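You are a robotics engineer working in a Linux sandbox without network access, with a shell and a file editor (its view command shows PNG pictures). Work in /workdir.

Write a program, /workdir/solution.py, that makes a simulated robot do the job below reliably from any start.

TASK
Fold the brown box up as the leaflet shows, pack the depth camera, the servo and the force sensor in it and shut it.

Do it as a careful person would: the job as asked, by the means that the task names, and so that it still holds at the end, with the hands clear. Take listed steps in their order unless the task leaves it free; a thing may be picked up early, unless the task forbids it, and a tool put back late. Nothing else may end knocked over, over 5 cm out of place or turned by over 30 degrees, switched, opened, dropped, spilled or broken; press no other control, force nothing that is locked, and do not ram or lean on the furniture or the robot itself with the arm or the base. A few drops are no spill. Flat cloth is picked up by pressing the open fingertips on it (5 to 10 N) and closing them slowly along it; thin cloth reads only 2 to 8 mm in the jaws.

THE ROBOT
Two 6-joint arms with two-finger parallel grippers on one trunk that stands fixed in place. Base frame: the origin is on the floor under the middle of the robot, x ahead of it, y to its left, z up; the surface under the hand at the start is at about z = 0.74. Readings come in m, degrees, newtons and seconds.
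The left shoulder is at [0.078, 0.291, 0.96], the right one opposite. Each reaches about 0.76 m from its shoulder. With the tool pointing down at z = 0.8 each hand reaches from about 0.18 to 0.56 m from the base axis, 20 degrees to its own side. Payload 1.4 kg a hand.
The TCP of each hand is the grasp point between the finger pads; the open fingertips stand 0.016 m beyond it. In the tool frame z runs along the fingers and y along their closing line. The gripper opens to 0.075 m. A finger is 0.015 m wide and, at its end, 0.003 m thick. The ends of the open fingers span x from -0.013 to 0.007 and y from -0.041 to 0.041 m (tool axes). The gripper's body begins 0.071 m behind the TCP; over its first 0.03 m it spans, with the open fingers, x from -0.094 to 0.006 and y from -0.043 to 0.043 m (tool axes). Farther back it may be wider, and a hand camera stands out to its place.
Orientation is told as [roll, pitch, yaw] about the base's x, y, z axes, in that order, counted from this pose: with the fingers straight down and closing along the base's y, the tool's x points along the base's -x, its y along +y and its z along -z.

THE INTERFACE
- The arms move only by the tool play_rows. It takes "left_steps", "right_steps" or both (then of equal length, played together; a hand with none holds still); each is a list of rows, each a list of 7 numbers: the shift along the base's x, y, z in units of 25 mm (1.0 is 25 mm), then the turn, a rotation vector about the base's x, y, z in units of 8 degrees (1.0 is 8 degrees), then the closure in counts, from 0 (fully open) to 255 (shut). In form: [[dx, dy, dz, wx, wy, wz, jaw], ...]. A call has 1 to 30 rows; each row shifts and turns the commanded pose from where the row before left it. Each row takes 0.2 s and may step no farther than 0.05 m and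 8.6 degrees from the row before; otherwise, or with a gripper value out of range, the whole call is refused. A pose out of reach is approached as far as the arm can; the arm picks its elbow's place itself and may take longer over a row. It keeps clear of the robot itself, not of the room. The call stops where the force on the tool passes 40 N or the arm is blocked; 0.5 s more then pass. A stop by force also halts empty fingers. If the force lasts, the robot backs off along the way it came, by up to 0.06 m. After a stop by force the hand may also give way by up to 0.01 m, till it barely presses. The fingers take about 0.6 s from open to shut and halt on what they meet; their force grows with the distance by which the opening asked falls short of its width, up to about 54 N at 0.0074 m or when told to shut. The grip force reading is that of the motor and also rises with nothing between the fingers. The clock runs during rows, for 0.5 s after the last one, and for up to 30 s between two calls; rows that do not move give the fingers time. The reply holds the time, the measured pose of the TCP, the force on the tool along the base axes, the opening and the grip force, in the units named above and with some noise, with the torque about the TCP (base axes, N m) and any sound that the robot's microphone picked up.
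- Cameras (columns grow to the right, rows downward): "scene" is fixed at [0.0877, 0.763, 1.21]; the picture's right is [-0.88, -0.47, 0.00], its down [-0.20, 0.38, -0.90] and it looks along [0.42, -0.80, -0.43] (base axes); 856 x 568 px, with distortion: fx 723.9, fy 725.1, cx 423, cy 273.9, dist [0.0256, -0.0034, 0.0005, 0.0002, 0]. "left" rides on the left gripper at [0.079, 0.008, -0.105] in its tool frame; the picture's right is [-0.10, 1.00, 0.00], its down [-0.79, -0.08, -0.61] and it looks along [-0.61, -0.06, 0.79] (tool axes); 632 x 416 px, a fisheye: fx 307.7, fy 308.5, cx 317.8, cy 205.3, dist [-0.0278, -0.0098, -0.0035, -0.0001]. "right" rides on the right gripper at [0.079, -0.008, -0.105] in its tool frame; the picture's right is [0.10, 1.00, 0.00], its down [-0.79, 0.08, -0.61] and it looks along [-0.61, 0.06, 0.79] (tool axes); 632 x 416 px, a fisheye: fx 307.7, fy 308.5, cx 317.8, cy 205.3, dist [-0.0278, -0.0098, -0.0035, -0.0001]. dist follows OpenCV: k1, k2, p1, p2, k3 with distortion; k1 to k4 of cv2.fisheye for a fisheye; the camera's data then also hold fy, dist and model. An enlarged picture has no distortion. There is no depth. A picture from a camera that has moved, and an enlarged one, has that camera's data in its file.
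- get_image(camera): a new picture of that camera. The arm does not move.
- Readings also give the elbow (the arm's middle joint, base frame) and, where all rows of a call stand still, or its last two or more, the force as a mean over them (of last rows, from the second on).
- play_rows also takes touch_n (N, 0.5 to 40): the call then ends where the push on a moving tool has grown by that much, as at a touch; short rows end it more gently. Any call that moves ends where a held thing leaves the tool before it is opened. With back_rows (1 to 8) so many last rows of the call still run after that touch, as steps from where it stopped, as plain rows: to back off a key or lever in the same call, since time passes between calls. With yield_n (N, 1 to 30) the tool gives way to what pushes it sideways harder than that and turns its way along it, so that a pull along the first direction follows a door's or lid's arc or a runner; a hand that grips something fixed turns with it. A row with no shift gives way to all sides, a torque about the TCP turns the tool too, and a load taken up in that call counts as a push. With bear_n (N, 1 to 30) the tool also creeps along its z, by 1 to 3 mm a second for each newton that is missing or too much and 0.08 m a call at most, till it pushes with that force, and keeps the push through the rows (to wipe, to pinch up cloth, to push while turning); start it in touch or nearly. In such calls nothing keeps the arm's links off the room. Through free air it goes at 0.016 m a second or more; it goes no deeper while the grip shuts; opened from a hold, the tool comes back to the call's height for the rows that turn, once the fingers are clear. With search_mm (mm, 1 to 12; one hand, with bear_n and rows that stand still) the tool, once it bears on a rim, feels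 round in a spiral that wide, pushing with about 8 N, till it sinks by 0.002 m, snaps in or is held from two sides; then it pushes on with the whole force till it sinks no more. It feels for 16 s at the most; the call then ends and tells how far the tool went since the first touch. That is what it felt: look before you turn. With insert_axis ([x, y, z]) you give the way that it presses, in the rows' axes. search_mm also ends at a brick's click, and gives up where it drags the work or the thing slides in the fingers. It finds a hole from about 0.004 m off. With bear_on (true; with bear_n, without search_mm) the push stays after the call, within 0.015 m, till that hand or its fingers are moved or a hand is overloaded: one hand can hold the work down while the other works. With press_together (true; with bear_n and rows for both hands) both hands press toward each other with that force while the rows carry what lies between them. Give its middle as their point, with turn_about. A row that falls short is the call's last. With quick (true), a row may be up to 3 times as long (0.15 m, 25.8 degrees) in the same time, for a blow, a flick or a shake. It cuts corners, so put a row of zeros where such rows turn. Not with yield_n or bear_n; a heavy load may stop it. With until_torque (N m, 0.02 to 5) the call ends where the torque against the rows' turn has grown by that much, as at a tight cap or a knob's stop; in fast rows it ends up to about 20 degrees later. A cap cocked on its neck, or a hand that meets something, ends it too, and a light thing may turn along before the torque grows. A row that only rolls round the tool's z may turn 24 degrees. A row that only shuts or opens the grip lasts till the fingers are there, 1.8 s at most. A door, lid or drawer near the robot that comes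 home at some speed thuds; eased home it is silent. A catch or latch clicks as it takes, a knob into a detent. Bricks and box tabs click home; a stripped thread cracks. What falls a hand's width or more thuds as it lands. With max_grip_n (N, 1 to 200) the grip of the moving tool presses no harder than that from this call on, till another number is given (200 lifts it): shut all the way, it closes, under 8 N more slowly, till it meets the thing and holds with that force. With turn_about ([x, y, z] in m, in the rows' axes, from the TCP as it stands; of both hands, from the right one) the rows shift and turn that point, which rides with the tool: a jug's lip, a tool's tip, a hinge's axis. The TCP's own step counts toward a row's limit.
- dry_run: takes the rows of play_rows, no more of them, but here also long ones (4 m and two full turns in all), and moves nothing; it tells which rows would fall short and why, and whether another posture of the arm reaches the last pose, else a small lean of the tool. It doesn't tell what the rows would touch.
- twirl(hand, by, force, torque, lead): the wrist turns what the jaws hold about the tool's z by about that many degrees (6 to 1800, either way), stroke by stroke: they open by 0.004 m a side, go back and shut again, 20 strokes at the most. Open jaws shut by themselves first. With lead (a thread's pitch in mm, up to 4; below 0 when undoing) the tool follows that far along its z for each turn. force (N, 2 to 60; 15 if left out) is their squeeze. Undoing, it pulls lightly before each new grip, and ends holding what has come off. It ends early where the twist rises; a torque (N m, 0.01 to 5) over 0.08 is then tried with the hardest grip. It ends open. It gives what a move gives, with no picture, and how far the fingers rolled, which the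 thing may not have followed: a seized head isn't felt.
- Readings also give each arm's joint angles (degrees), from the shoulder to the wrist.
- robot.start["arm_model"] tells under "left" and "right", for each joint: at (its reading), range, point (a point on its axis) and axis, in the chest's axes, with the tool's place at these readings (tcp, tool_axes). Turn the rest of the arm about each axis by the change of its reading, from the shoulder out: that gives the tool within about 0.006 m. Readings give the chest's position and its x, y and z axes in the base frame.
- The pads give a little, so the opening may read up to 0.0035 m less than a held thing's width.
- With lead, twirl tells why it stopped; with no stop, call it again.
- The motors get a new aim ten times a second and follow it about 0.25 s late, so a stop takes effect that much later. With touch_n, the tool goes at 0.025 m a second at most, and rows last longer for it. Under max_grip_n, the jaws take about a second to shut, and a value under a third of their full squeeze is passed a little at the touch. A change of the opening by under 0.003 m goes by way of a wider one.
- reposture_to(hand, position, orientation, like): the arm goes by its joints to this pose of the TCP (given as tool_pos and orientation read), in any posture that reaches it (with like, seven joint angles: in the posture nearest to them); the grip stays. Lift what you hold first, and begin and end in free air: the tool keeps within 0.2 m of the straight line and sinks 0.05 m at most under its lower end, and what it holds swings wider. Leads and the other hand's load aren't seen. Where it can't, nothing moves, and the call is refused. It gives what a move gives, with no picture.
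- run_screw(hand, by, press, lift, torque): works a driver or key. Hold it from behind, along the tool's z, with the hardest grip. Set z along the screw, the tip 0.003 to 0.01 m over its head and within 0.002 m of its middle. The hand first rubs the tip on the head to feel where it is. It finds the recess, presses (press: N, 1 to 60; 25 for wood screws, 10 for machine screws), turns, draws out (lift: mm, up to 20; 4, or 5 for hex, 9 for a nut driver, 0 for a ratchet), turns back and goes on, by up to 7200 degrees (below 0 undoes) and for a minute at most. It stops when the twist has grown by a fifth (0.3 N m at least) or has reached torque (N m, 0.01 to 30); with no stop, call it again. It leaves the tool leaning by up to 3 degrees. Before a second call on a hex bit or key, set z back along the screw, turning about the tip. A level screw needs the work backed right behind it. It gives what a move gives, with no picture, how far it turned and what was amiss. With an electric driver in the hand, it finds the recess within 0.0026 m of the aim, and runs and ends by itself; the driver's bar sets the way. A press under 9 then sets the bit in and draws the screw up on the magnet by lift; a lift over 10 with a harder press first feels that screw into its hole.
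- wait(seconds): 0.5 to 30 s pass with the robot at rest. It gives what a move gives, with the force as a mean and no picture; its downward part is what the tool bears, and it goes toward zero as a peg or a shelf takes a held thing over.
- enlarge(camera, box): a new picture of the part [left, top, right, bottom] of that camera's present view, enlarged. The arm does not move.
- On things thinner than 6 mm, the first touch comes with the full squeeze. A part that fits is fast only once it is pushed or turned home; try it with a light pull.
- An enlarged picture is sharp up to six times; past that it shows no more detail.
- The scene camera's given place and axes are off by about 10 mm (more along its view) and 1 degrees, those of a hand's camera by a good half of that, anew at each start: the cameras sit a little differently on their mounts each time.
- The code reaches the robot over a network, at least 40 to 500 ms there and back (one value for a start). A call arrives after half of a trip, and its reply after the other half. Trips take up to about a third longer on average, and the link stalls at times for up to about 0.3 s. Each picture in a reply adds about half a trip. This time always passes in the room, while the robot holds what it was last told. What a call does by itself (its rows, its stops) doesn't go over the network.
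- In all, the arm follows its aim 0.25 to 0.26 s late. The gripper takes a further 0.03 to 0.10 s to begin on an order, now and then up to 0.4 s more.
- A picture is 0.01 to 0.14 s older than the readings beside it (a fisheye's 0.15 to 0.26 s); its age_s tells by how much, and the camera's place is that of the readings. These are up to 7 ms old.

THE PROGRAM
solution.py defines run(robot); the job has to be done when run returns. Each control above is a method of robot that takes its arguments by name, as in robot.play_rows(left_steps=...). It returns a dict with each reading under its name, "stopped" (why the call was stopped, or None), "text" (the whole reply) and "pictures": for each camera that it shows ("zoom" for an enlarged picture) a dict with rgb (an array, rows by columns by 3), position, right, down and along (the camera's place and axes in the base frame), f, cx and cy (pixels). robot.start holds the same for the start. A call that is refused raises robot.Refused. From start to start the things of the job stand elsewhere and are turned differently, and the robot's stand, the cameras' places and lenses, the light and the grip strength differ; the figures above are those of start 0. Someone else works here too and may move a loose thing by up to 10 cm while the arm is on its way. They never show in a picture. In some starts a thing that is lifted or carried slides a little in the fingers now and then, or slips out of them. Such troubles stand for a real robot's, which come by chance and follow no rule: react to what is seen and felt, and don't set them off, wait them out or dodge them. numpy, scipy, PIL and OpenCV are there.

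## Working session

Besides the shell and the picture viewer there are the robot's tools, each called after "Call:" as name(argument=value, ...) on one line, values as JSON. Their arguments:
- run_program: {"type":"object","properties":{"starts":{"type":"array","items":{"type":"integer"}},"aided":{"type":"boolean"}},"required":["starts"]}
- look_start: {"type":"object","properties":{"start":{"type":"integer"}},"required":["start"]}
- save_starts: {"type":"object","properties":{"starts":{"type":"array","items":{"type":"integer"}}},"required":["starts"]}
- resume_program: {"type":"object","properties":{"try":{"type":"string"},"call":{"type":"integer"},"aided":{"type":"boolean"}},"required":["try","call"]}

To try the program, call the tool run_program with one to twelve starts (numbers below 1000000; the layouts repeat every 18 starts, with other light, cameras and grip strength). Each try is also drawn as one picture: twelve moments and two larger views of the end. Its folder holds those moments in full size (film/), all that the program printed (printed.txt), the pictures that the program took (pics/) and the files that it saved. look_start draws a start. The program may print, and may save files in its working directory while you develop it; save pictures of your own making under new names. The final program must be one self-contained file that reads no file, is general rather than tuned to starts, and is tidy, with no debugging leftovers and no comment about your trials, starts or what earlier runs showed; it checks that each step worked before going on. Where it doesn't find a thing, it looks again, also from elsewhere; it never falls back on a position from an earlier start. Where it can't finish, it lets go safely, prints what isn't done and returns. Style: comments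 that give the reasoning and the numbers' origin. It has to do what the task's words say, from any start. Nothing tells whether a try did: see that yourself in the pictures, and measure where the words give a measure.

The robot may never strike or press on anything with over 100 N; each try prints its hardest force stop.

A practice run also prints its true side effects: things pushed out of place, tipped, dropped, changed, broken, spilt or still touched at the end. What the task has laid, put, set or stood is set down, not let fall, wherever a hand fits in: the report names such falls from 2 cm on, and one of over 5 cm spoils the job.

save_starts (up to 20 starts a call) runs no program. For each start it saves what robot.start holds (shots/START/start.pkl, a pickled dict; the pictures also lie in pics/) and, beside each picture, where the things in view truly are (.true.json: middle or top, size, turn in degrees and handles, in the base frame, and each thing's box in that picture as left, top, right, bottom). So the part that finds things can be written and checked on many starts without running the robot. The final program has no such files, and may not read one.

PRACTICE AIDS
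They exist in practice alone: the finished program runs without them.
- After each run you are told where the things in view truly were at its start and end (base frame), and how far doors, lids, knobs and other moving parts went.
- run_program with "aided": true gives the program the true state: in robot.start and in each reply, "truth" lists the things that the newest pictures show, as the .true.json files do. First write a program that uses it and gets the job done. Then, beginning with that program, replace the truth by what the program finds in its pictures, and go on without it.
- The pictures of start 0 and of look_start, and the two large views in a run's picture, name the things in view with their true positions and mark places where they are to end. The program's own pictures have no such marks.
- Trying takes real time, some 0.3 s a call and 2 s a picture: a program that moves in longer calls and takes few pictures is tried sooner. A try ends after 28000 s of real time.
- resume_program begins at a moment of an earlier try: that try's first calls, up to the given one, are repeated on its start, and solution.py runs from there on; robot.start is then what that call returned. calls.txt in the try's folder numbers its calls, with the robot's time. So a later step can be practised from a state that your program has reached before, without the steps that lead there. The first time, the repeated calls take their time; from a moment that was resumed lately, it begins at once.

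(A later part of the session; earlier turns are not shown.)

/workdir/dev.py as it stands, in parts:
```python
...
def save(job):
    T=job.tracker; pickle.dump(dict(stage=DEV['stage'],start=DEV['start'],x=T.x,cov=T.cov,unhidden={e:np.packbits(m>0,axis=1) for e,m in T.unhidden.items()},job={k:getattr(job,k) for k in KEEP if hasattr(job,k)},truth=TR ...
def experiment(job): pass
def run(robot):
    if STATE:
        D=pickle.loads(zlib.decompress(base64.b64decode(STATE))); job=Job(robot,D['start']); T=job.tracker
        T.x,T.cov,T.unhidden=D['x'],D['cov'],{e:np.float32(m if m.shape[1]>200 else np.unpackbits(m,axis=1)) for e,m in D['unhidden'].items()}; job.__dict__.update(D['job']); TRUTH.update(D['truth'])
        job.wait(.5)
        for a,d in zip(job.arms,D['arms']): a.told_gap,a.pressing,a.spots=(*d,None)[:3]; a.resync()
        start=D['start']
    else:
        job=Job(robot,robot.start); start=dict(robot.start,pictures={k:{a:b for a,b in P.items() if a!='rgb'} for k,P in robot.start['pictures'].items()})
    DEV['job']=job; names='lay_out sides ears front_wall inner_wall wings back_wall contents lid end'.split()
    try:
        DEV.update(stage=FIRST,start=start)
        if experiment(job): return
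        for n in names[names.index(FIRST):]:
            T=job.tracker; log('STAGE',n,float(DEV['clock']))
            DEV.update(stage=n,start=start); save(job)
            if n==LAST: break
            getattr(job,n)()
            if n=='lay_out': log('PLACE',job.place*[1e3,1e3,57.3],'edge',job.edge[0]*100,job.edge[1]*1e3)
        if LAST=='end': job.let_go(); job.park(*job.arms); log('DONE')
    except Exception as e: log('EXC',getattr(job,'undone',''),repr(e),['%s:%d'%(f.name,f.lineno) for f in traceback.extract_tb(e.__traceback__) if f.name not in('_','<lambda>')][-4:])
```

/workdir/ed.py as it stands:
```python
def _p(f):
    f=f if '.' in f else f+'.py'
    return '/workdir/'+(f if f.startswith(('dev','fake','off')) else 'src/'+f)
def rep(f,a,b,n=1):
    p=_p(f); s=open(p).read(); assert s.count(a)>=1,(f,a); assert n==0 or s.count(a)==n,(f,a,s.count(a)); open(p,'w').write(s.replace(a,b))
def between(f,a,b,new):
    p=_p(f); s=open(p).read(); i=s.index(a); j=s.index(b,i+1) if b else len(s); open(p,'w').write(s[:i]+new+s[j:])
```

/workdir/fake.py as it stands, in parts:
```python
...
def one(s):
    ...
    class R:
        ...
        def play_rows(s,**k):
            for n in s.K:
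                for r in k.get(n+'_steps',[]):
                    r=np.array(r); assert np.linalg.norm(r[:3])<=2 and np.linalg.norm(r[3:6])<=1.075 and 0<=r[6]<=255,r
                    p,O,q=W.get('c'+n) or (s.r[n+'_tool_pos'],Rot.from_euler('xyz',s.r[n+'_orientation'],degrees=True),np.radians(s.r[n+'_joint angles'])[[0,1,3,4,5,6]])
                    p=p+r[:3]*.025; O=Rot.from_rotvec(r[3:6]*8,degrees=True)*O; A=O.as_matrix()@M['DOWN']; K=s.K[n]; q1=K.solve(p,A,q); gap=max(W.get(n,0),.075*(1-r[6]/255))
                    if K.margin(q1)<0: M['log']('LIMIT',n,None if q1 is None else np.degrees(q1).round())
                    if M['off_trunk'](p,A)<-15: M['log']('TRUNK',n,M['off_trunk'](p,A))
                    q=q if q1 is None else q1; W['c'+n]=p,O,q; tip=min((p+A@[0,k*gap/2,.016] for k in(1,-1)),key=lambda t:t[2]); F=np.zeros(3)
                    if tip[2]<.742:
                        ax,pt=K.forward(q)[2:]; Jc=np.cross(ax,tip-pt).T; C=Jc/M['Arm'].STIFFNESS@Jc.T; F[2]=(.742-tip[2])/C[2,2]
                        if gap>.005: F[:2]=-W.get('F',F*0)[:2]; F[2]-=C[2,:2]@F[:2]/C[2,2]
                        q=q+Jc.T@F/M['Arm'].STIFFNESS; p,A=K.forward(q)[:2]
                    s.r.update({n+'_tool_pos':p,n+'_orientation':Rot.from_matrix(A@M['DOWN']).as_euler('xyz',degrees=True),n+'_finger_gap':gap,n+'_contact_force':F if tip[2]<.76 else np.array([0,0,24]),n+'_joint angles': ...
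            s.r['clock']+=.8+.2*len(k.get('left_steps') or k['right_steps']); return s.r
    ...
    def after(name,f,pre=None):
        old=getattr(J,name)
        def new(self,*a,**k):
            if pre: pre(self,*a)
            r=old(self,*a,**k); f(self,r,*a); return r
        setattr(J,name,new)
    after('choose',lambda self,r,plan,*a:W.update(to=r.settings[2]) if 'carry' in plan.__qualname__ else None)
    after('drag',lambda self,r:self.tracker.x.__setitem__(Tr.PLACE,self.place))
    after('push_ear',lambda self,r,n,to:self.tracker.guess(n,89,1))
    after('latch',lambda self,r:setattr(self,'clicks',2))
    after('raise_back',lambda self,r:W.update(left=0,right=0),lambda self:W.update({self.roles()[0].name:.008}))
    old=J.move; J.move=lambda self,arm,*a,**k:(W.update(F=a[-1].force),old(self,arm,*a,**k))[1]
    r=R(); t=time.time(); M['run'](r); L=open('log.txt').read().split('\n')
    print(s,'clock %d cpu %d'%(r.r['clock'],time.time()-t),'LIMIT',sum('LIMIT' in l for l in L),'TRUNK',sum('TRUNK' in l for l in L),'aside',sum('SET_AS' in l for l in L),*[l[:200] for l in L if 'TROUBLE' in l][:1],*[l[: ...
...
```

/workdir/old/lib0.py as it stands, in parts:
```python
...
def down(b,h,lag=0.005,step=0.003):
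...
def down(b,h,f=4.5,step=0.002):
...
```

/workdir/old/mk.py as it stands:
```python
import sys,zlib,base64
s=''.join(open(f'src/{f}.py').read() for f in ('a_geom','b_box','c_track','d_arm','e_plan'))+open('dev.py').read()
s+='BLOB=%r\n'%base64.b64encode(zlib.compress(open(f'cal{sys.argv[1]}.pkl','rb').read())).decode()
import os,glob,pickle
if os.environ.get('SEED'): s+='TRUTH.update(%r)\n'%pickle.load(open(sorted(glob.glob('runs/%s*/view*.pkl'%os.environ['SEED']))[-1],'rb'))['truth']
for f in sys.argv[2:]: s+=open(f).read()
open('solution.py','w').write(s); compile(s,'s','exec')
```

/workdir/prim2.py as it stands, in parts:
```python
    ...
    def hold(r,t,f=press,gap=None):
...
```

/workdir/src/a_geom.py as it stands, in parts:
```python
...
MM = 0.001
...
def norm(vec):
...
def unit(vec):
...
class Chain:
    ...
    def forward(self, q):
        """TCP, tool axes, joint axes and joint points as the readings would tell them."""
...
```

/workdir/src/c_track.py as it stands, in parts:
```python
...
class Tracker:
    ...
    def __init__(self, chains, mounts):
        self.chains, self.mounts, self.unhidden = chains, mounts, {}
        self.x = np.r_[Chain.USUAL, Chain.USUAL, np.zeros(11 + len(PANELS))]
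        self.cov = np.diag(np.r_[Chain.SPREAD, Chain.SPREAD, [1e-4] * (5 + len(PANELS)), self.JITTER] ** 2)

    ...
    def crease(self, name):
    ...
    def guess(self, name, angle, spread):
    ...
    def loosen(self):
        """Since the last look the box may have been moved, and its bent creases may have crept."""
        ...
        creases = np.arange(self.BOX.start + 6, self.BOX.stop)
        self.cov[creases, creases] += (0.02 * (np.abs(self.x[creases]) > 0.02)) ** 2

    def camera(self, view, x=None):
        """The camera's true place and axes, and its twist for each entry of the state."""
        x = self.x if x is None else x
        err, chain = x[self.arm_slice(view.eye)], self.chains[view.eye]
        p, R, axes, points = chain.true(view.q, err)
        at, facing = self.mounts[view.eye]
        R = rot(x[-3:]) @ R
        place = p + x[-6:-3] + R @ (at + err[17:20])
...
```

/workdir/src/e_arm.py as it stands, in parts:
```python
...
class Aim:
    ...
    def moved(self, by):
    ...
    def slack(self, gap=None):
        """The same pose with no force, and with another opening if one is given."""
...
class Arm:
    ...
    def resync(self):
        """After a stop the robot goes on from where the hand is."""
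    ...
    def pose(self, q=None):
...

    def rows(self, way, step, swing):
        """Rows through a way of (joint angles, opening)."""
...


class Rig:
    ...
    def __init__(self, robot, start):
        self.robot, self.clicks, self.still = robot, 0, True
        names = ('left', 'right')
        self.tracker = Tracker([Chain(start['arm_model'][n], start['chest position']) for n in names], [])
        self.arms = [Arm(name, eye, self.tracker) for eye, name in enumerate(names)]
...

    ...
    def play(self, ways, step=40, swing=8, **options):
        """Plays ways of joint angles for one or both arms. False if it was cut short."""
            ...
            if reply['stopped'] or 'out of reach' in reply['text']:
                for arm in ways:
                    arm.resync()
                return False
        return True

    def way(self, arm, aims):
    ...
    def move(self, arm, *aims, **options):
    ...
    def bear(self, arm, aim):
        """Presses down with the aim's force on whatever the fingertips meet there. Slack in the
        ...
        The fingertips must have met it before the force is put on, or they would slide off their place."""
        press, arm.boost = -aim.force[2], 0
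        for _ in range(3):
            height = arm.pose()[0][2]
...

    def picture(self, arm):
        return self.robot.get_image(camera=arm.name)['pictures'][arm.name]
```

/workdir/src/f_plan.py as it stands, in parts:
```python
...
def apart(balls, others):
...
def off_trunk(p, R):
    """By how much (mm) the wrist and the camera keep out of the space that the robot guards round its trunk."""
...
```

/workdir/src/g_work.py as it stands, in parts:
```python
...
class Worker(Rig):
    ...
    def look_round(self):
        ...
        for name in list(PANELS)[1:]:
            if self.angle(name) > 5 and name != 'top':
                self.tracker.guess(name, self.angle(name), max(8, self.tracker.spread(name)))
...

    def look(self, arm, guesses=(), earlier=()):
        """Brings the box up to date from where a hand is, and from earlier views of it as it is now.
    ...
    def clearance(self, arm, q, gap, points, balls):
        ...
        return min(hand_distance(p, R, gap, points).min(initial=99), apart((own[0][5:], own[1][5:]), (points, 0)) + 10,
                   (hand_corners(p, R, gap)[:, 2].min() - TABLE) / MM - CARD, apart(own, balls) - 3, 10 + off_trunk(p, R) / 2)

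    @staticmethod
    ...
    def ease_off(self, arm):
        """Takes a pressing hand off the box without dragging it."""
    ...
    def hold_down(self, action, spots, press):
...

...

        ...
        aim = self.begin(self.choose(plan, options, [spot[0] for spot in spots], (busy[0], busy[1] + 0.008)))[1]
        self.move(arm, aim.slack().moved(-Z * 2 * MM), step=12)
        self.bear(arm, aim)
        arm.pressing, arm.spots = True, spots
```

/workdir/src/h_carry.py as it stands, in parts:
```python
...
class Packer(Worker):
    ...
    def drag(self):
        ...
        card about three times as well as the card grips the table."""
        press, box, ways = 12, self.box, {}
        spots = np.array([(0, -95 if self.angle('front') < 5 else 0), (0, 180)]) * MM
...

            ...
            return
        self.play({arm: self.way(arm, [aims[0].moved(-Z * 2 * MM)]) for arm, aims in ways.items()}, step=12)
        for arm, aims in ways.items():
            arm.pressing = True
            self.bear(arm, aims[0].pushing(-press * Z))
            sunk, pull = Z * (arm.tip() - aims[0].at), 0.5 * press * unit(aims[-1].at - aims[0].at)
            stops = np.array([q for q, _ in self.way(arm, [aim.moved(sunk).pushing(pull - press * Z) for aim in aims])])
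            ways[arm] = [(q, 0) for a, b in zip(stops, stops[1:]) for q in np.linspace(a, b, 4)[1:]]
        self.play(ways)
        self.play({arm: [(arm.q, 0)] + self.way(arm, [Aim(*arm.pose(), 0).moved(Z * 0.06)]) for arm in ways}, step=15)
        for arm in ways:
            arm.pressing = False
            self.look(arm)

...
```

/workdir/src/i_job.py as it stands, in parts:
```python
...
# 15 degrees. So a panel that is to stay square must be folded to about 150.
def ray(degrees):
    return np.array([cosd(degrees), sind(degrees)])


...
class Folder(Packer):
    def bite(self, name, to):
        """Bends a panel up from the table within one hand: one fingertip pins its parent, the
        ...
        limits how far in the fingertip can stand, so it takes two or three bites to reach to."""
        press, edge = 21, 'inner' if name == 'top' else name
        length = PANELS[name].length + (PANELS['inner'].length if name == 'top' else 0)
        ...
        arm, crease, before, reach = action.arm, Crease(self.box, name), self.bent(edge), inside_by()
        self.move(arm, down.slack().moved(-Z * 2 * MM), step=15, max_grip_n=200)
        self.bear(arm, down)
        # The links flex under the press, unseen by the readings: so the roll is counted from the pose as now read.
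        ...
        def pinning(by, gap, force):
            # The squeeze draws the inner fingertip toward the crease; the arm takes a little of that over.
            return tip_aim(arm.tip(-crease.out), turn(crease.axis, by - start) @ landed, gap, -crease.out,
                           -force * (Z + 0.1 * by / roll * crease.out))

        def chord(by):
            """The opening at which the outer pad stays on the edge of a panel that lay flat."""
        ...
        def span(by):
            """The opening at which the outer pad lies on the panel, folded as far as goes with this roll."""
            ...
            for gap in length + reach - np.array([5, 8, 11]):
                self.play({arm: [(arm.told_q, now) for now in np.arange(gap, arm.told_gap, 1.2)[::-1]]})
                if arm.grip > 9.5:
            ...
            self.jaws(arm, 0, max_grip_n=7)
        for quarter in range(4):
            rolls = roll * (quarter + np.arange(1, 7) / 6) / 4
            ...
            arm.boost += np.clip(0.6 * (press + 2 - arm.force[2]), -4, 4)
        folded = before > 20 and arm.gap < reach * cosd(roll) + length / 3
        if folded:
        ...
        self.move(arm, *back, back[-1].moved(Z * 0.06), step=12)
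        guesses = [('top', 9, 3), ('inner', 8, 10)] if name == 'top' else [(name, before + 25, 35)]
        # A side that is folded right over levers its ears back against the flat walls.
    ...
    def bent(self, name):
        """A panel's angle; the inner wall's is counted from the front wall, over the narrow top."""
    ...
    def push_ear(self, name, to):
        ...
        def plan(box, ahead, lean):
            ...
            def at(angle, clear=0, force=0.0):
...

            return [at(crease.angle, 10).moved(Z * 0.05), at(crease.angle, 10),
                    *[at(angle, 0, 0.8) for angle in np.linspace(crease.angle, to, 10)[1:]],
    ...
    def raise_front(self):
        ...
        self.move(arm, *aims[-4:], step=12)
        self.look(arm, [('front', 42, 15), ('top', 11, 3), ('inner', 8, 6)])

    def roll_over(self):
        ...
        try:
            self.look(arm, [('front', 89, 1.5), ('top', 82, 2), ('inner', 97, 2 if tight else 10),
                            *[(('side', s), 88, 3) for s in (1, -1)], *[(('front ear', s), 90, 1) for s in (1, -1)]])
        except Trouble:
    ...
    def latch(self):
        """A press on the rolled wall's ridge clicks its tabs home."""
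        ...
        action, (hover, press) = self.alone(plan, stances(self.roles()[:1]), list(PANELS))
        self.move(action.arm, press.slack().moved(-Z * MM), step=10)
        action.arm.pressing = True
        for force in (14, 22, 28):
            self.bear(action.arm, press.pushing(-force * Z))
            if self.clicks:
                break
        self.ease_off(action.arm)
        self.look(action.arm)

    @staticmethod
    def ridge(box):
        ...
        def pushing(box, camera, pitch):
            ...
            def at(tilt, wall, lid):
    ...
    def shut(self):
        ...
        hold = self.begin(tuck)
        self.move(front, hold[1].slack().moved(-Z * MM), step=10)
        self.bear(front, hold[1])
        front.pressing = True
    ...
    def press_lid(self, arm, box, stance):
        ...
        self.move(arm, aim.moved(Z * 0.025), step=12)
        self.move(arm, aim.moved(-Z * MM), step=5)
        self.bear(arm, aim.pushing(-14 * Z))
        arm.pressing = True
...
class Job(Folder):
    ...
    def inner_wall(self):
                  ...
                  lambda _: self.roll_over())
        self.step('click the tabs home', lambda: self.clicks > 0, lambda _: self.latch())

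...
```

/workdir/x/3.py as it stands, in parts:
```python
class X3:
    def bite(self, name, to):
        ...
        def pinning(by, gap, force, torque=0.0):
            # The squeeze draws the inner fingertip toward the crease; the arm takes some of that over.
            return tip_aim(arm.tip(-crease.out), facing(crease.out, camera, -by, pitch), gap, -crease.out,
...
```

```bash
cd /workdir && ./sm 056
```

```text
== 056_start1 | 0 survey | 47 set_asidese | 84 set_asidefose | 119 drag <136 out of reach> <137 out of reach> <138 out of reach> | 149 drag | 174 bitesi1 s+=14/13 | 215 bitesi1 s+=35/35 | 254 bitesi1 s+=81/81 | 298 bitesi-1 | 340 bitesi-1 s-=25/24 | 379 bitesi-1 s-=37/36 | 426 bitesi-1 s-=80/80 | 471 push_earbaea1 s+=77/76 be+=84/84 | 510 push_earbaea1 | 533 push_earbaea-1 s-=70/70 be-=89/90 | 582 push_earfrea1 fe+=89/89 | 627 push_earfrea-1 s+=74/77? s-=60/45? fe-=3/-2! | 654 push_earfrea-1 s-=60/45! 
  680 TROUBLE push_ear Trouble('the box is not as it was expected') [begin look]
 | 680 recover s+=79/77? fe+=92/89 s-=45/45? | 717 push_earfrea-1 s-=43/25! | 769 push_earfrea-1 s-=43/21! fe-=-6/-1! 
  799 EXC fold an ear in Trouble('it did not work') [run:2052 ears:1928 step:1893]

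== 056_start12 | 0 survey | 52 set_asidese | 95 set_asidefose | 128 drag | 160 drag | 188 bitesi1 | 234 bitesi1 s+=19/19 | 272 bitesi1 s+=33/34 | 311 bitesi1 s+=78/78 | 358 bitesi-1 s-=-2/1! | 406 bitesi-1 s-=-2/2! | 449 bitesi-1 s-=2/4 | 493 bitesi-1 s-=5/10! | 533 bitesi-1 s-=12/12 | 575 bitesi-1 s-=1/8! | 622 bitesi-1 s-=18/16 | 672 bitesi-1 s-=27/26 
  721 EXC fold a side up Trouble('it did not work') [run:2052 sides:1923 step:1893]

== 056_start3 | 0 survey | 43 drag | 74 drag | 100 drag | 127 drag | 155 drag 
  182 EXC lay the blank straight Trouble('it did not work') [run:2052 lay_out:1918 step:1893]

== 056_start6 | 0 survey | 48 drag | 84 bitesi1 s+=11/10 | 124 bitesi1 s+=36/36 | 162 bitesi1 s+=81/82 | 208 bitesi-1 s-=8/5! | 245 bitesi-1 fe+=-3/0! s-=24/22 | 286 bitesi-1 fe+=-3/0! s-=30/28 | 331 bitesi-1 s-=80/81 | 375 push_earbaea1 s+=77/77 be+=86/88 | 418 push_earbaea-1 s-=73/72 be-=88/89 | 444 push_earfrea1 fe+=88/88 | 487 push_earfrea-1 fe-=91/91 | 535 square_sidesi1 s+=83/82 | 557 square_sidesi-1 s-=81/81 | 588 biteto | 632 biteto to=10/25! in=16/-0! | 671 raise_front fr=46/42! to=10/27! in=16/2! | 720 roll_over to=10/27! in=17/1! | 792 latch <807 click> | 811 bitewi1 w+=22/23 | 852 bitewi1 w+=39/39 | 893 bitewi1 w+=89/90 | 934 bitewi-1 w-=10/13 | 970 bitewi-1 w-=23/22 | 1006 bitewi-1 s+=90/89? w-=36/36 | 1048 bitewi-1 w-=90/91 | 1096 bitefl fl=24/24 fe+=96/90? be+=91/88! fe-=100/90? | 1132 bitefl fl=68/68 be+=91/88! | 1178 raise_back ba=40/90? li=3/0! fe+=97/90! fe-=97/90! | 1233 packfose <1252 out of reach> 
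  1254 TROUBLE pack Trouble('the fingers met something on their way to the force sensor') [carry]
 | 1254 recover fr=95/89! in=114/96! li=4/0! fl=73/68! fe+=93/90 w+=82/89! s-=92/89 fe-=103/90! be-=90/89? w-=98/90! | 1281 packfose <1311 out of reach> 
  1312 TROUBLE pack Trouble('the fingers met something on their way to the force sensor') [carry]
 | 1312 recover fr=96/89! in=111/96! li=4/0! fl=65/68 fe+=100/90! w+=89/89 fe-=93/90! be-=94/89? w-=91/90 | 1340 packfose <1373 out of reach> 
  1374 TROUBLE pack Trouble('the fingers met something on their way to the force sensor') [carry]
 | 1374 recover fr=95/89! in=113/96! li=5/0! fl=72/68! fe+=94/90! w+=81/89! s-=92/89! fe-=104/90! be-=90/89? w-=99/90! | 1402 packfose <1432 out of reach> 
  1433 TROUBLE pack Trouble('the fingers met something on their way to the force sensor') [carry]
 | 1433 recover fr=95/89! in=112/96! li=5/0! fl=65/68! w+=81/89! s-=92/89! fe-=102/90! w-=100/90! | 1461 packfose <1495 out of reach> 
  1496 TROUBLE pack Trouble('the fingers met something on their way to the force sensor') [carry]
 | 1496 recover fr=94/89! to=79/83! in=112/96! li=4/0! fl=69/68 fe+=94/90! w+=90/89 fe-=93/90 be-=93/89? w-=91/90 | 1524 packfose <1558 out of reach> 
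  1559 TROUBLE pack Trouble('the fingers met something on their way to the force sensor') [carry]
 | 1559 recover fr=91/89 to=79/83! in=112/96! li=4/0! fe+=91/90 w+=82/89! fe-=100/90! w-=99/90! | 1587 packfose <1618 out of reach> 
  1619 TROUBLE pack Trouble('the fingers met something on their way to the force sensor') [carry]
 | 1619 recover fr=97/89! to=79/83! in=114/96! li=5/0! fl=63/68! fe+=94/90! be+=88/88? w+=86/89! s-=95/89! fe-=96/90! w-=100/90! 
  1646 EXC pack the force sensor Trouble('it did not work') [run:2052 contents:1952 step:1893]
```

```bash
cd /workdir && V=1 FROM=74 TO=127 ./lg 056_start3 40 150; grep -h PLACE runs/056_*/log.txt; V=1 FROM=358 TO=406 ./lg 056_start12 40 150;  V=1 FROM=533 TO=622 ./lg 056_start12 60 150 | grep -v 'settle\|travel'
```

```text
056_start3/log.txt
  74   look 18 L 191/192 [358 61 202] [-8 -6 -1] 
  74   look 19 R 185/187 [358 62 202] [-8 -5 -1] 
  74 DRAG
  74   use drag left [0 15] [0 41 33.3] 0s
  74   use drag right [0 15] [0 33.2 56.4] 0s
  79    . travel l [-39 -371 222] [1 1 -2] g 0.1 40 
  80    . travel r [-3 180 55] [-5 -2 0] g 0 43 
  84    . travel l [5 -98 55] [1 0 2] g 0.1 39 
  85   look 20 L 224/230 [358 62 203] [-8 -5 -0] 
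  87    . drag l [3 -97 3] [-1 0 8] g 0.1 39 r [3 181 5] [0 0 2] g 0 44 
  88    . bear l [3 -98 3] [1 -1 12] g 0.1 39 
  88    . bear r [1 181 4] [-1 1 2] g 0 44 
  90    . bear r [3 181 2] [-3 -2 5] g 0 43 
  90    . bear r [3 181 1] [2 0 9] g 0 44 
  91    . bear r [4 182 0] [2 1 12] g 0 43 
  97    . drag l [-88 -78 6] [-4 2 2] g 0.1 40 r [1 193 1] [-1 3 11] g 0 43 
  99    . drag l [-88 -76 65] [1 -0 -3] g 0.1 39 r [-1 192 58] [-0 -0 -2] g 0 44 
 100   look 21 L 221/223 [373 60 199] [-9 -6 0] 
 100   look 22 R 199/202 [374 60 199] [-8 -6 -0] 
 100 DRAG
 100   use drag left [0 15] [0 40.9 43.9] 0s
 100   use drag right [0 15] [0 32.8 56.4] 0s
 104    . travel l [-4 -380 225] [0 0 -3] g 0.1 39 
 106    . travel r [2 181 55] [-5 -1 1] g 0 43 
 110    . travel l [3 -99 55] [-1 1 2] g 0.1 39 
 111   look 23 L 222/226 [372 61 199] [-10 -5 0] 
 113    . drag l [0 -95 4] [-1 -0 1] g 0.1 39 r [1 182 4] [-0 0 2] g 0 43 
 114    . bear l [-0 -93 3] [2 0 5] g 0.1 39 
 114    . bear l [-1 -94 3] [0 0 5] g 0.1 40 
 115    . bear l [-1 -94 3] [-2 1 9] g 0.1 40 
 116    . bear l [-0 -94 3] [3 -2 11] g 0.1 39 
 117    . bear r [0 181 2] [1 0 5] g 0 43 
 118    . bear r [1 180 1] [2 0 6] g 0 44 
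 119    . bear r [2 181 0] [-1 -0 12] g 0 43 
 124    . drag l [-69 -92 5] [-4 1 2] g 0.1 39 r [7 170 0] [0 -5 12] g 0 44 
 126    . drag l [-69 -89 65] [1 1 -3] g 0.1 39 r [7 169 58] [0 -0 -3] g 0 44 
 127   look 24 L 232/234 [380 71 194] [-10 -5 -1] 
 127   look 25 R 249/253 [379 73 195] [-11 -3 -0] 
 127 DRAG
 127   use drag left [0 15] [0 40.9 50.2] 0s
 174 PLACE [410 70 180] edge [100 1.7] 185.7
 188 PLACE [410 70 180] edge [100 1.7] 231.7
  84 PLACE [410 70 180] edge [100 1.7] 145.7
056_start12/log.txt
 358   look 40 L 135/146,179/182 [418 66 180] [-6 1 -0]  s+=78/78 fe+=-2/-1 be+=-1/-1
 358 BITE [side -1] 154
 358   use bite left [-1 0 -45] [3.3 8 32.1] 0s
 371    . travel l [-102 -44 24] [-2 0 2] g 74.9 0 
 372   look 41 L 119/129 [421 64 180] [-3 -1 0] 
 374    . settle l [-107 -44 25] [-1 -0 1] g 74.9 0 
 377    . bite l [-104 -45 2] [0 1 1] g 74.9 0 
 378    . bear l [-105 -45 -0] [0 -1 5] g 74.8 0 
 380    . bear l [-105 -48 -4] [-4 0 18] g 74.5 0 
 382    . bite l [-106 -48 -4] [-2 -1 18] g 65.5 4 
 384    . bite l [-107 -48 -4] [-1 -0 17] g 63.1 12 
 386    . bite l [-99 -47 -1] [4 -0 20] g 62.8 12 s-=12
 388    . bite l [-95 -47 2] [4 0 23] g 57.8 0 s-=1
 391    . bite l [-90 -47 4] [3 2 25] g 53.9 0 
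 393    . bite l [-86 -47 4] [3 1 24] g 51.6 0 
 401    . bite l [-102 -47 48] [1 0 -3] g 74.7 0 
 403   use look_across left [30 0] [9.3 9.5 90.6] 0s
 405    . travel l [-133 -45 47] [-7 2 0] g 74.7 0 
 406   look 43 L 135/137,129/130 [425 65 180] [-0 0 0]  s-=-2/1!
 406 BITE [side -1] 154
 406   use bite left [-1 0 -45] [3.4 7.8 32.1] 0s
056_start12/log.txt
 533   look 52 L 129/137,121/132 [426 65 180] [-2 -1 0]  s-=5/10!
 533 BITE [side -1] 154
 533   use bite left [-1 0 -45] [3.3 8 32.1] 0s
 537   look 53 L 96/119 [427 65 180] [-1 -1 0]  be+=-1/-1 s-=6/10!
 544    . bite l [-104 -46 2] [-2 0 2] g 75.4 0 
 545    . bear l [-105 -46 -0] [-4 1 4] g 75.3 0 
 546    . bear l [-105 -46 -1] [-8 3 7] g 74.9 0 
 548    . bear l [-105 -48 -4] [0 -2 17] g 74.8 0 
 551    . bite l [-104 -49 -4] [-1 -0 16] g 64.5 2 
 553    . bite l [-105 -49 -4] [-1 -1 17] g 62.9 10 
 555    . bite l [-99 -47 -0] [2 1 20] g 61.7 8 s-=14
 557    . bite l [-93 -48 2] [3 0 21] g 57 0 s-=12
 559    . bite l [-89 -48 4] [4 0 23] g 54.7 0 
 561    . bite l [-84 -48 3] [4 1 23] g 51.8 0 
 570    . bite l [-99 -48 47] [3 -0 -3] g 74.7 0 
 571   use look_across left [30 0] [10.1 9.1 90] 0s
 575   look 55 L 133/134,124/125 [428 65 180] [-2 -2 -0]  be+=-1/-1? s-=12/12
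 575 BITE [side -1] 154
 575   use bite left [-1 0 -45] [3.2 8.2 32.1] 0s
 579   look 56 L 113/122 [427 64 180] [-3 -3 0]  be+=-1/-1
 586    . bite l [-105 -45 7] [0 1 2] g 74.7 0 
 588    . bear l [-104 -46 5] [3 -2 0] g 74.7 0 
 589    . bear l [-104 -45 4] [0 -1 1] g 74.7 0 
 590    . bear l [-104 -52 -0] [-5 1 9] g 74.6 0 
 591    . bear l [-104 -52 -2] [-2 1 14] g 74.6 0 
 592    . bear l [-104 -52 -3] [2 -1 22] g 74.2 0 
 598    . bite l [-106 -52 -3] [0 -0 21] g 46.4 9 
 601    . bite l [-95 -53 -2] [8 1 21] g 46.1 8 s-=24
 604    . bite l [-75 -53 -4] [4 1 21] g 13.2 0 s-=12
 606    . bite l [-76 -53 -3] [5 0 23] g 18.9 0 s-=10
 608    . bite l [-70 -52 -7] [8 1 22] g 12.4 0 
 617    . bite l [-103 -51 51] [1 -0 -2] g 74.7 0 
 618   use look_across left [30 0] [10.1 8.3 39.1] 0s
 622   look 58 L 120/132,84/106 [417 60 185] [-2 -1 1]  be+=-1/-1? s-=1/8!
 622 BITE [side -1] 154
 622   use bite left [1 0 -45] [4.4 6.2 32.1] 0s
```

View /workdir/runs/056_start3/film.png

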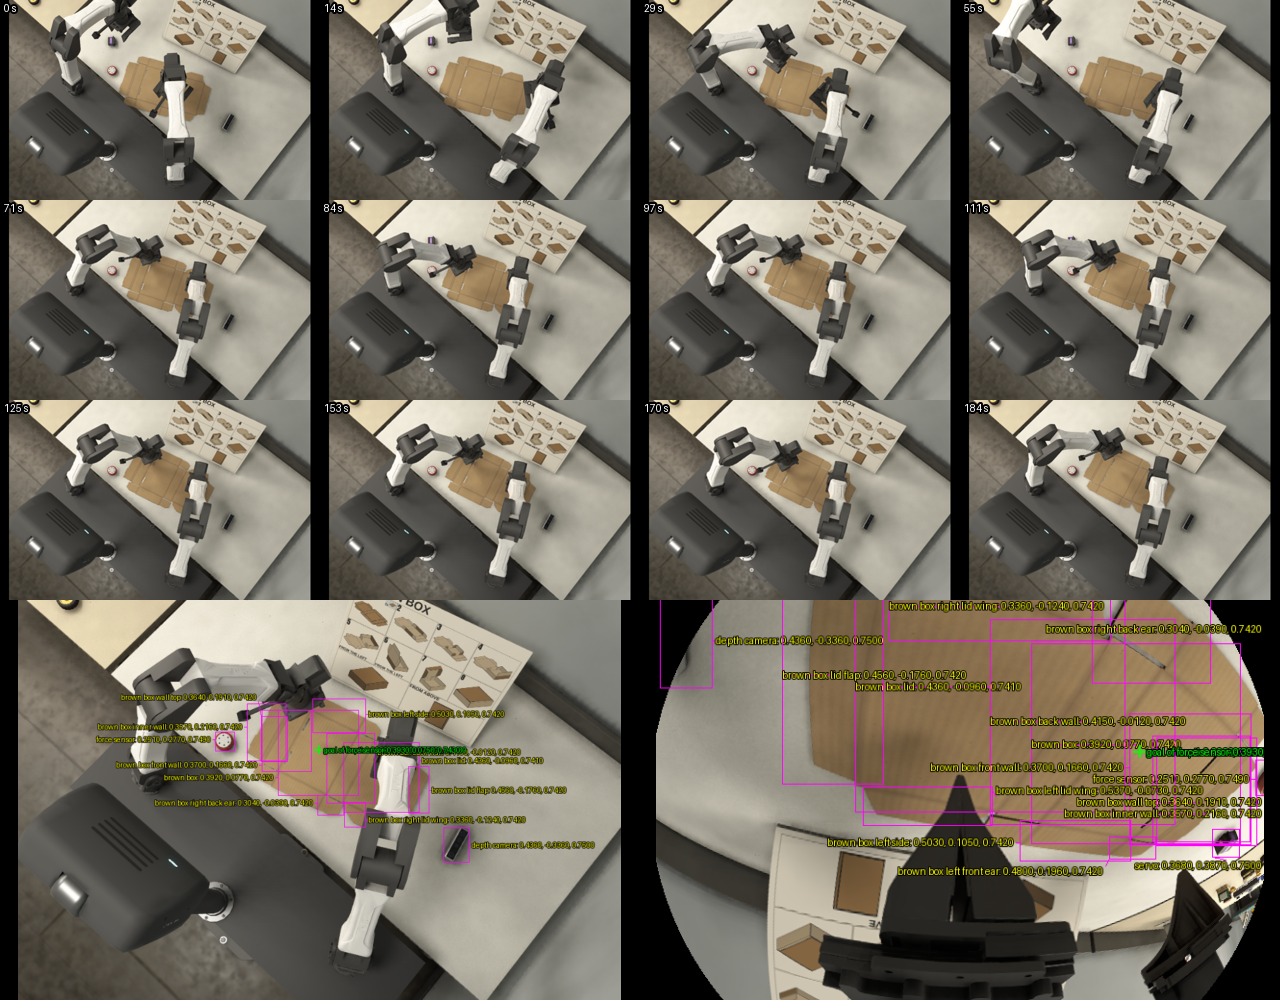

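```bash
cd /workdir && V=1 FROM=1233 TO=1256 ./lg 056_start6 16 330;  V=1 FROM=119 TO=139 ./lg 056_start1 20 330 | grep 'use\|TEXT' | head -4; V=1 FROM=671 TO=811 ./lg 056_start6 90 140 | grep -v 'settle\|travel'
```

```text
056_start6/log.txt
1233   look 99 L 156/162 [364 68 181] [-0 -1 0]  ba=40/90? li=3/0! fe+=97/90! fe-=97/90!
1233 STAGE contents 1233.9
1233 PACK force sensor
1233   use carry left [60 -15 f] [10.6 21.7 4.4] 4s
1241    . travel r [119 483 223] [1 -0 -0] g 0.5 0 ba=43
1243    . travel l [152 -100 74] [2 -1 -1] g 74.8 0 
1245   thing 100 force sensor 0.95 [208 144 0] [0 -1 21]
1246    . settle l [146 -96 75] [-3 2 0] g 74.8 0 
1249    . settle l [145 -95 75] [-4 -1 -0] g 74.8 0 
1252 TEXT None [left hand out of reach, approached as far as the arm can: row 5 (row 5: the arm would meet the robot's body; short by 0.004 m and 0.0 degrees)]
1252    . carry l [149 -86 37] [0 1 3] g 74.8 0 
1254    . carry l [135 -88 75] [0 -1 -2] g 74.8 0 
1254 TROUBLE pack Trouble('the fingers met something on their way to the force sensor') [carry]
1254 RECOVER
1255    . ease_off l [134 -86 102] [0 1 -2] g 74.8 0 
 119   use drag left [0 15] [0 38.8 14.6] 0s
 119   use drag right [0 15] [0 35.1 56.4] 0s
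 136 TEXT None [left hand out of reach, approached as far as the arm can: row 1 (row 1: the arm would meet the robot's body; short by 0.004 m and 1.0 degrees)]
 137 TEXT None [left hand out of reach, approached as far as the arm can: row 1 (row 1: the arm would meet the robot's body; short by 0.006 m and 1.0 degrees)]
056_start6/log.txt
 671   look 62 L 129/141,214/239 [370 59 182] [-1 -0 0]  to=10/25! in=16/-0!
 671 RAISE_FRONT
 671   use raise_front left [1 0] [0 37.5 21.1] 0s
 675   use hold_down right [[base 0 32] -90 15] [2.4 30.8 11.4] 0s
 680   look 63 R 192/200 [370 59 182] [-1 -0 0]  to=11/25! in=16/-0!
 685    . hold_down r [1 32 3] [0 1 1] g 0.4 40 
 686    . bear r [1 33 1] [0 0 8] g 0.4 40 
 688    . bear r [2 37 -2] [-3 -2 20] g 0.4 40 
 692   look 64 L 180/183 [369 57 182] [-2 -2 0]  to=10/25! in=15/-0!
 699    . raise_front l [-0 -146 28] [-0 2 2] g 74.6 0 
 710    . raise_front l [4 -27 102] [-3 3 0] g 74.9 0 fr=78
 719    . raise_front l [-1 -114 134] [0 1 -3] g 74.6 0 fr=42 to=27 in=2
 720   look 65 L 124/150 [370 56 182] [-1 -3 0]  fr=46/42! to=10/27! in=16/2!
 720 STAGE inner_wall 720.4
 720 ROLL_OVER
 720   use roll_over left [1 0] [0 31.5 48.3] 0s
 724   use hold_down right [[base 0 32] -90 25] [7.5 32.9 7.3] 0s
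 726    . ease_off r [0 33 25] [0 1 -4] g 0.4 41 
 729   look 66 R 175/187 [370 58 182] [-1 -1 0]  to=10/27! in=16/1!
 736    . hold_down r [-2 32 5] [0 -0 2] g 0.4 40 
 737    . bear r [-2 31 4] [-2 -2 2] g 0.4 40 
 739    . bear r [1 39 -2] [-1 -0 17] g 0.4 40 
 740    . bear r [3 41 -7] [-4 -4 25] g 0.4 40 
 744   look 67 L 185/194 [370 58 182] [-1 -1 0]  to=10/27! in=17/1!
 751    . roll_over l [1 -146 53] [-1 1 2] g 45.3 0 
 761    . roll_over l [0 -51 67] [-4 3 3] g 44.9 0 fr=91 to=50 in=10 fe+=98 fe-=99
 763    . roll_over l [0 -52 65] [-4 1 5] g 45.2 0 to=53 in=12
 765    . roll_over l [1 -51 58] [-1 2 7] g 44.9 0 to=58 in=16
 767    . roll_over l [0 -50 47] [-2 2 5] g 45.3 0 to=73 s+=86 s-=86
 770    . roll_over l [1 -51 36] [-2 1 5] g 42.5 1 fr=88 to=92 s+=90 fe+=93 s-=90 fe-=94
 773    . roll_over l [1 -56 23] [1 -1 6] g 34.5 0 to=98 in=34 fe+=90 fe-=90
 777    . roll_over l [3 -57 10] [-1 2 3] g 25.5 3 to=92 in=64
 779    . roll_over l [2 -69 9] [5 -8 5] g 9.6 53 to=69 in=111
 780    . roll_over l [3 -68 9] [-5 4 -2] g 8.4 53 to=74 in=106
 785    . roll_over l [2 -69 9] [-2 1 -0] g 8.8 30 to=77 in=103
 788    . roll_over l [2 -68 8] [-1 1 0] g 8.4 52 
 789    . roll_over l [4 -66 8] [4 -1 -1] g 34.3 0 
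 791    . roll_over l [1 -64 95] [0 0 -3] g 34.3 0 
 792   look 68 L 138/142 [371 62 185] [-2 -2 -0] 
 792 LATCH
 792   use latch left [1 0] [0 32 69.1] 0s
 795    . ease_off r [1 39 23] [0 -0 -4] g 0.4 40 
 802   look 69 L 170/182 [372 63 185] [-1 -0 -0] 
 806    . latch l [2 -67 48] [-1 0 2] g 0 40 
 807 TEXT None [heard: click, click]
 807    . bear l [1 -66 46] [-2 2 8] g 0 40 
 808    . bear l [0 -67 45] [1 -1 16] g 0 40 
 810    . ease_off l [4 -67 71] [0 -1 -3] g 0 40 
 811   look 70 L 159/175 [372 63 185] [-1 -1 -0] 
 811 STAGE wings 811.6
 811 BITE [wing 1] 161
 811   use bite right [-1 0 -18] [5.9 7.7 30.8] 0s
```

```bash
cd /workdir && cat > /tmp/e2.py <<'EOF'
from ed import *
between('e_arm','''        press, arm.boost = -aim.force[2], 0
''','    def picture(self, arm):','''        press, arm.boost, height = -aim.force[2], 0, np.inf
        for depth in (2, 5, 8, 11):
            self.move(arm, aim.slack().moved(-Z * depth * MM), step=12)
            sunk, height = height - arm.pose()[0][2], arm.pose()[0][2]
            if arm.force[2] > 5 or (sunk < 1.5 * MM and depth > 5):
                break
        for _ in range(4):
            height = arm.pose()[0][2]
            self.move(arm, arm.bearing(aim), step=8)
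            if height - arm.pose()[0][2] < 2 * MM:
                arm.keep_up(press)
            if arm.force[2] > 0.85 * press:
                break

''')
rep('e_arm','''    def rows(self, way, step, swing):''','''    def bearing(self, aim):
        """An aim that presses down, at the height where the hand now rests."""
        return aim.moved(Z * (self.pose()[0] - aim.p)).pushing(aim.force - Z * self.boost)

    def keep_up(self, press):
        self.boost += np.clip(0.6 * (press - self.force[2]), -5, 5)

    def rows(self, way, step, swing):''')
rep('g_work','''        self.move(arm, aim.slack().moved(-Z * 2 * MM), step=12)
        self.bear(arm, aim)''','''        self.bear(arm, aim)''')
rep('g_work','''apart(own, balls) - 3, 10 + off_trunk(p, R) / 2)''','''apart(own, balls) - 3,
                   2 * (off_trunk(*arm.chain.forward(q)[:2]) - self.shy))''')
rep('e_arm','''        self.robot, self.clicks, self.still = robot, 0, True
''','''        self.robot, self.clicks, self.still = robot, 0, True
        self.shy = 0                   # mm more to keep from the trunk, if the robot balks at a way
''')
rep('e_arm','''                for arm in ways:
                    arm.resync()
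''','''                for arm in ways:
                    arm.resync()
                self.shy = min(self.shy + 4 * ("robot's body" in reply['text']), 12)
''')
between('h_carry','''        self.play({arm: self.way(arm, [aims[0].moved(-Z * 2 * MM)])''','''        self.play({arm: [(arm.q, 0)] +''','''        for arm, aims in ways.items():
            arm.pressing = True
            self.bear(arm, aims[0].pushing(-press * Z))
        for k in range(1, len(places)):
            # The hands are soft sideways, so they are told the pull that the table's friction takes.
            self.play({arm: self.way(arm, [arm.bearing(aims[k].pushing(press * (0.4 * unit(aims[k].at - aims[k - 1].at) - Z)))])
                       for arm, aims in ways.items()}, step=8)
            for arm in ways:
                arm.keep_up(press)
''')
rep('h_carry','press, box, ways = 12,','press, box, ways = 15,')
rep('i_job','press, edge = 21,','press, edge = 26,')
rep('i_job','''        self.move(arm, down.slack().moved(-Z * 2 * MM), step=15, max_grip_n=200)
''','')
rep('i_job','''the arm takes a little of that over.''','''the arm takes some of that over.''')
rep('i_job','''-force * (Z + 0.1 * by / roll * crease.out))''','''-force * (Z + np.interp(by, [start, 5], [0, 0.15]) * crease.out))''')
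rep('i_job','''np.arange(gap, arm.told_gap, 1.2)[::-1]]})''','''np.arange(gap, arm.told_gap, 1.2)[::-1]]}, max_grip_n=200)''')
between('i_job','''        for quarter in range(4):''','''        folded = before > 20''','''        # A crease resists the less the slower it is bent.
        for rolls in np.linspace(start, roll, 61 if flat else 25)[1:].reshape(4, -1):
            gaps = gap + chord(rolls) - chord(0) - 3 * rolls / roll if flat else span(rolls) * (arm.gap < 45)
            self.move(arm, *[pinning(by, now, press + arm.boost) for by, now in zip(rolls, gaps)])
            arm.keep_up(press)
''')
rep('i_job',"[('top', 9, 3), ('inner', 8, 10)]","[('top', 12, 3), ('inner', 4, 10)]")
rep('i_job',"[('front', 42, 15), ('top', 11, 3), ('inner', 8, 6)]","[('front', 42, 15), ('top', self.bent('inner'), 3), ('inner', 2, 6)]")
rep('i_job','''            return [at(crease.angle, 10).moved(Z * 0.05), at(crease.angle, 10),''','''            beside = at(crease.angle, 10 + 33 * norm(up[:2]))      # the ear's upper edge overhangs
            return [beside.moved(Z * 0.05), beside,''')
rep('i_job','''        self.move(action.arm, press.slack().moved(-Z * MM), step=10)
        action.arm.pressing = True
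        for force in (14, 22, 28):
            self.bear(action.arm, press.pushing(-force * Z))
            if self.clicks:
                break
        self.ease_off(action.arm)
''','''        action.arm.pressing = True
        self.bear(action.arm, press.pushing(-14 * Z))
        for force in (22, 28, 28):
            if not self.clicks:
                self.move(action.arm, action.arm.bearing(press.pushing(-force * Z)))
        self.ease_off(action.arm)
        if self.clicks:
            self.tracker.fix(LATCHED)
''')
rep('i_job','''        self.move(front, hold[1].slack().moved(-Z * MM), step=10)
''','')
rep('i_job','''        self.move(arm, aim.moved(-Z * MM), step=5)
''','')
rep('i_job','''            self.look(arm, [('front', 89, 1.5), ('top', 82, 2), ('inner', 97, 2 if tight else 10),
                            *[(('side', s), 88, 3) for s in (1, -1)], *[(('front ear', s), 90, 1) for s in (1, -1)]])''','''            self.look(arm, [(name, angle, 10 if name == 'inner' and not tight else 2) for name, angle in LATCHED.items()])''')
rep('i_job','''def ray(degrees):''','''LATCHED = {'front': 89.4, 'top': 82.5, 'inner': 96.5, ('side', 1): 89, ('side', -1): 89,
           ('front ear', 1): 90, ('front ear', -1): 90}     # the angles that the tabs lock


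def ray(degrees):''')
rep('i_job',"""lambda: self.clicks > 0, lambda _: self.latch())""","""lambda: self.tracker.fixed, lambda _: self.latch())""")
rep('c_track','''        self.chains, self.mounts, self.unhidden = chains, mounts, {}
''','''        self.chains, self.mounts, self.unhidden, self.fixed = chains, mounts, {}, {}
''')
rep('c_track','''        self.cov[creases, creases] += (0.02 * (np.abs(self.x[creases]) > 0.02)) ** 2
''','''        self.cov[creases, creases] += (0.02 * (np.abs(self.x[creases]) > 0.02)) ** 2
        self.fix(self.fixed)

    def fix(self, angles):
        """From now on these creases can't move."""
        self.fixed = angles
        for name, angle in angles.items():
            self.guess(name, angle, 0.5)
''')
rep('g_work',"if self.angle(name) > 5 and name != 'top':","if self.angle(name) > 5 and name not in ('top', *self.tracker.fixed):")
rep('dev',"x=T.x,cov=T.cov,unhidden","x=T.x,cov=T.cov,fixed=T.fixed,unhidden")
rep('dev',"job.__dict__.update(D['job']);","job.__dict__.update(D['job']); T.fixed=D.get('fixed',LATCHED if job.clicks else {});")
rep('fake',"after('latch',lambda self,r:setattr(self,'clicks',2))","after('latch',lambda self,r:self.tracker.fix(M['LATCHED']))")
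rep('fake',"if gap>.005: F[:2]=-W.get('F',F*0)[:2]; F[2]-=C[2,:2]@F[:2]/C[2,2]","""if gap>.005: F[:2]=-W.get('F',F*0)[:2]; F[2]-=C[2,:2]@F[:2]/C[2,2]""")
rep('fake',"    old=J.move; J.move=","    oldb=J.bite\n    def bite(self,name,to):\n        try: oldb(self,name,to)\n        except M['OutOfReach'] as e:\n            if 'no posture' in str(e): raise\n        self.tracker.guess(name,{'top':20,'flap':65}.get(name,80 if name[0]=='side' else 90),1)\n        if name=='top': self.tracker.guess('inner',0,1)\n    J.bite=bite\n    old=J.move; J.move=")
EOF
python3 /tmp/e2.py && python3 mk.py && python3 fake.py 6 && V=1 ./lg fk_6 400 130 | grep -A14 -m1 'use bite'
```

```text
6 clock 686 cpu 15 LIMIT 0 TRUNK 0 aside 0
  32   use bite left [-1 0 0] [0 14.6 32.1] 0s
  36    . travel r [160 490 224] [0 0 24] g 0 0 
  39    . travel l [105 -0 25] [0 0 24] g 75 0 
  41    . bear l [106 -2 1] [-0 -0 5] g 75 0 
  42    . bear l [108 -5 1] [-0 -0 12] g 75 0 
  44    . bear l [115 5 1] [0 0 30] g 75 0 
  47    . bite l [117 5 1] [0 0 31] g 64 0 
  48    . bite l [118 5 1] [0 0 31] g 61 0 
  49    . bite l [119 5 1] [0 0 31] g 58 0 
  53    . bite l [113 13 3] [-4 -0 24] g 57.3 0 
  57    . bite l [98 22 6] [-4 -0 29] g 55.7 0 
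  61    . bite l [82 30 10] [-3 -0 30] g 53.4 0 
  65    . bite l [69 36 14] [-3 -0 28] g 50.5 0 
  72    . bite l [85 36 63] [0 0 24] g 75 0 
  72   use look_across left [30 25] [0.9 30.5 99] 0s
```

```bash
cd /workdir && python3 mk.py end 056_start6 1233
```

```text
resume call 651
```

Call:
resume_program(try="056_start6", call=651, aided=true)

```text
start 6: the program ran to its end; ended at 1476 s after 121 calls; force stops 0; side effects: none; picture: runs/057_start6/film.png
truly, at the start (base frame, m): brown box middle [0.382, -0.057, 0.741], turned -156.0 degrees; depth camera middle [0.273, -0.378, 0.75], turned -25.0 degrees; brown box inside top [0.382, -0.059, 0.743], turned -156.0 degrees; servo middle [0.338, 0.31, 0.75], turned -15.0 degrees; force sensor middle [0.208, 0.145, 0.749], turned -21.0 degrees; brown box right back ear middle [0.316, -0.188, 0.741], turned to 0.0 degrees (shut 90.0, open 0.0); brown box right lid wing middle [0.362, -0.265, 0.741], turned to 0.0 degrees (shut 90.0, open 0.0); brown box back wall middle [0.42, -0.141, 0.741], turned to -0.0 degrees (shut 90.0, open 0.0); brown box right side middle [0.278, -0.105, 0.741], turned to 0.0 degrees (shut 90.0, open 0.0); brown box lid middle [0.455, -0.22, 0.741], turned to -0.0 degrees (shut 90.0, open 0.0); brown box inner wall middle [0.323, 0.073, 0.741], turned to 0.0 degrees (shut 90.0, open 0.0); brown box lid flap middle [0.489, -0.295, 0.741], turned to 0.0 degrees (shut 90.0, open 0.0); brown box wall top middle [0.333, 0.05, 0.741], turned to -0.0 degrees (shut 90.0, open 0.0); brown box front wall middle [0.344, 0.026, 0.741], turned to -0.0 degrees (shut 90.0, open 0.0); brown box right front ear middle [0.239, -0.019, 0.741], turned to -0.0 degrees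 (shut 90.0, open 0.0); brown box left back ear middle [0.523, -0.094, 0.741], turned to 0.0 degrees (shut 90.0, open 0.0)
truly, at the end (base frame, m): brown box middle [0.364, 0.067, 0.741], turned -178.0 degrees; brown box wall top middle [0.361, 0.133, 0.787], turned to 84.6 degrees (shut 90.0, open 0.0); brown box front wall middle [0.361, 0.137, 0.764], turned to 89.4 degrees (shut 90.0, open 0.0); brown box inner wall middle [0.361, 0.13, 0.765], turned to 95.0 degrees (shut 90.0, open 0.0); brown box lid flap middle [0.361, 0.125, 0.769], turned to 86.4 degrees (shut 90.0, open 0.0); brown box right side middle [0.272, 0.064, 0.764], turned to 89.1 degrees (shut 90.0, open 0.0); brown box right lid wing middle [0.276, 0.06, 0.77], turned to 88.9 degrees (shut 90.0, open 0.0); brown box lid middle [0.364, 0.06, 0.787], turned to 92.6 degrees (shut 90.0, open 0.0)
truly, parts that move: brown box right back ear turns from 90 (shut) to 0 (open) degrees: 0 at the start, -8.9 to 151.3 on the way, 89.3 at the end; brown box right lid wing turns from 90 (shut) to 0 (open) degrees: 0 at the start, 0 to 156.7 on the way, 88.9 at the end; brown box back wall turns from 90 (shut) to 0 (open) degrees: -0 at the start, -0.6 to 90.6 on the way, 87.1 at the end; brown box right side turns from 90 (shut) to 0 (open) degrees: 0 at the start, 0 to 138.7 on the way, 89.1 at the end; brown box lid turns from 90 (shut) to 0 (open) degrees: -0 at the start, -0.2 to 92.6 on the way, 92.6 at the end; brown box inner wall turns from 90 (shut) to 0 (open) degrees: 0 at the start, -1.4 to 110.6 on the way, 95 at the end; brown box lid flap turns from 90 (shut) to 0 (open) degrees: 0 at the start, 0 to 116.2 on the way, 86.4 at the end; brown box wall top turns from 90 (shut) to 0 (open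) degrees: -0 at the start, -0 to 97.8 on the way, 84.6 at the end
shut the lid: the box is not as it was expected; looking again
```

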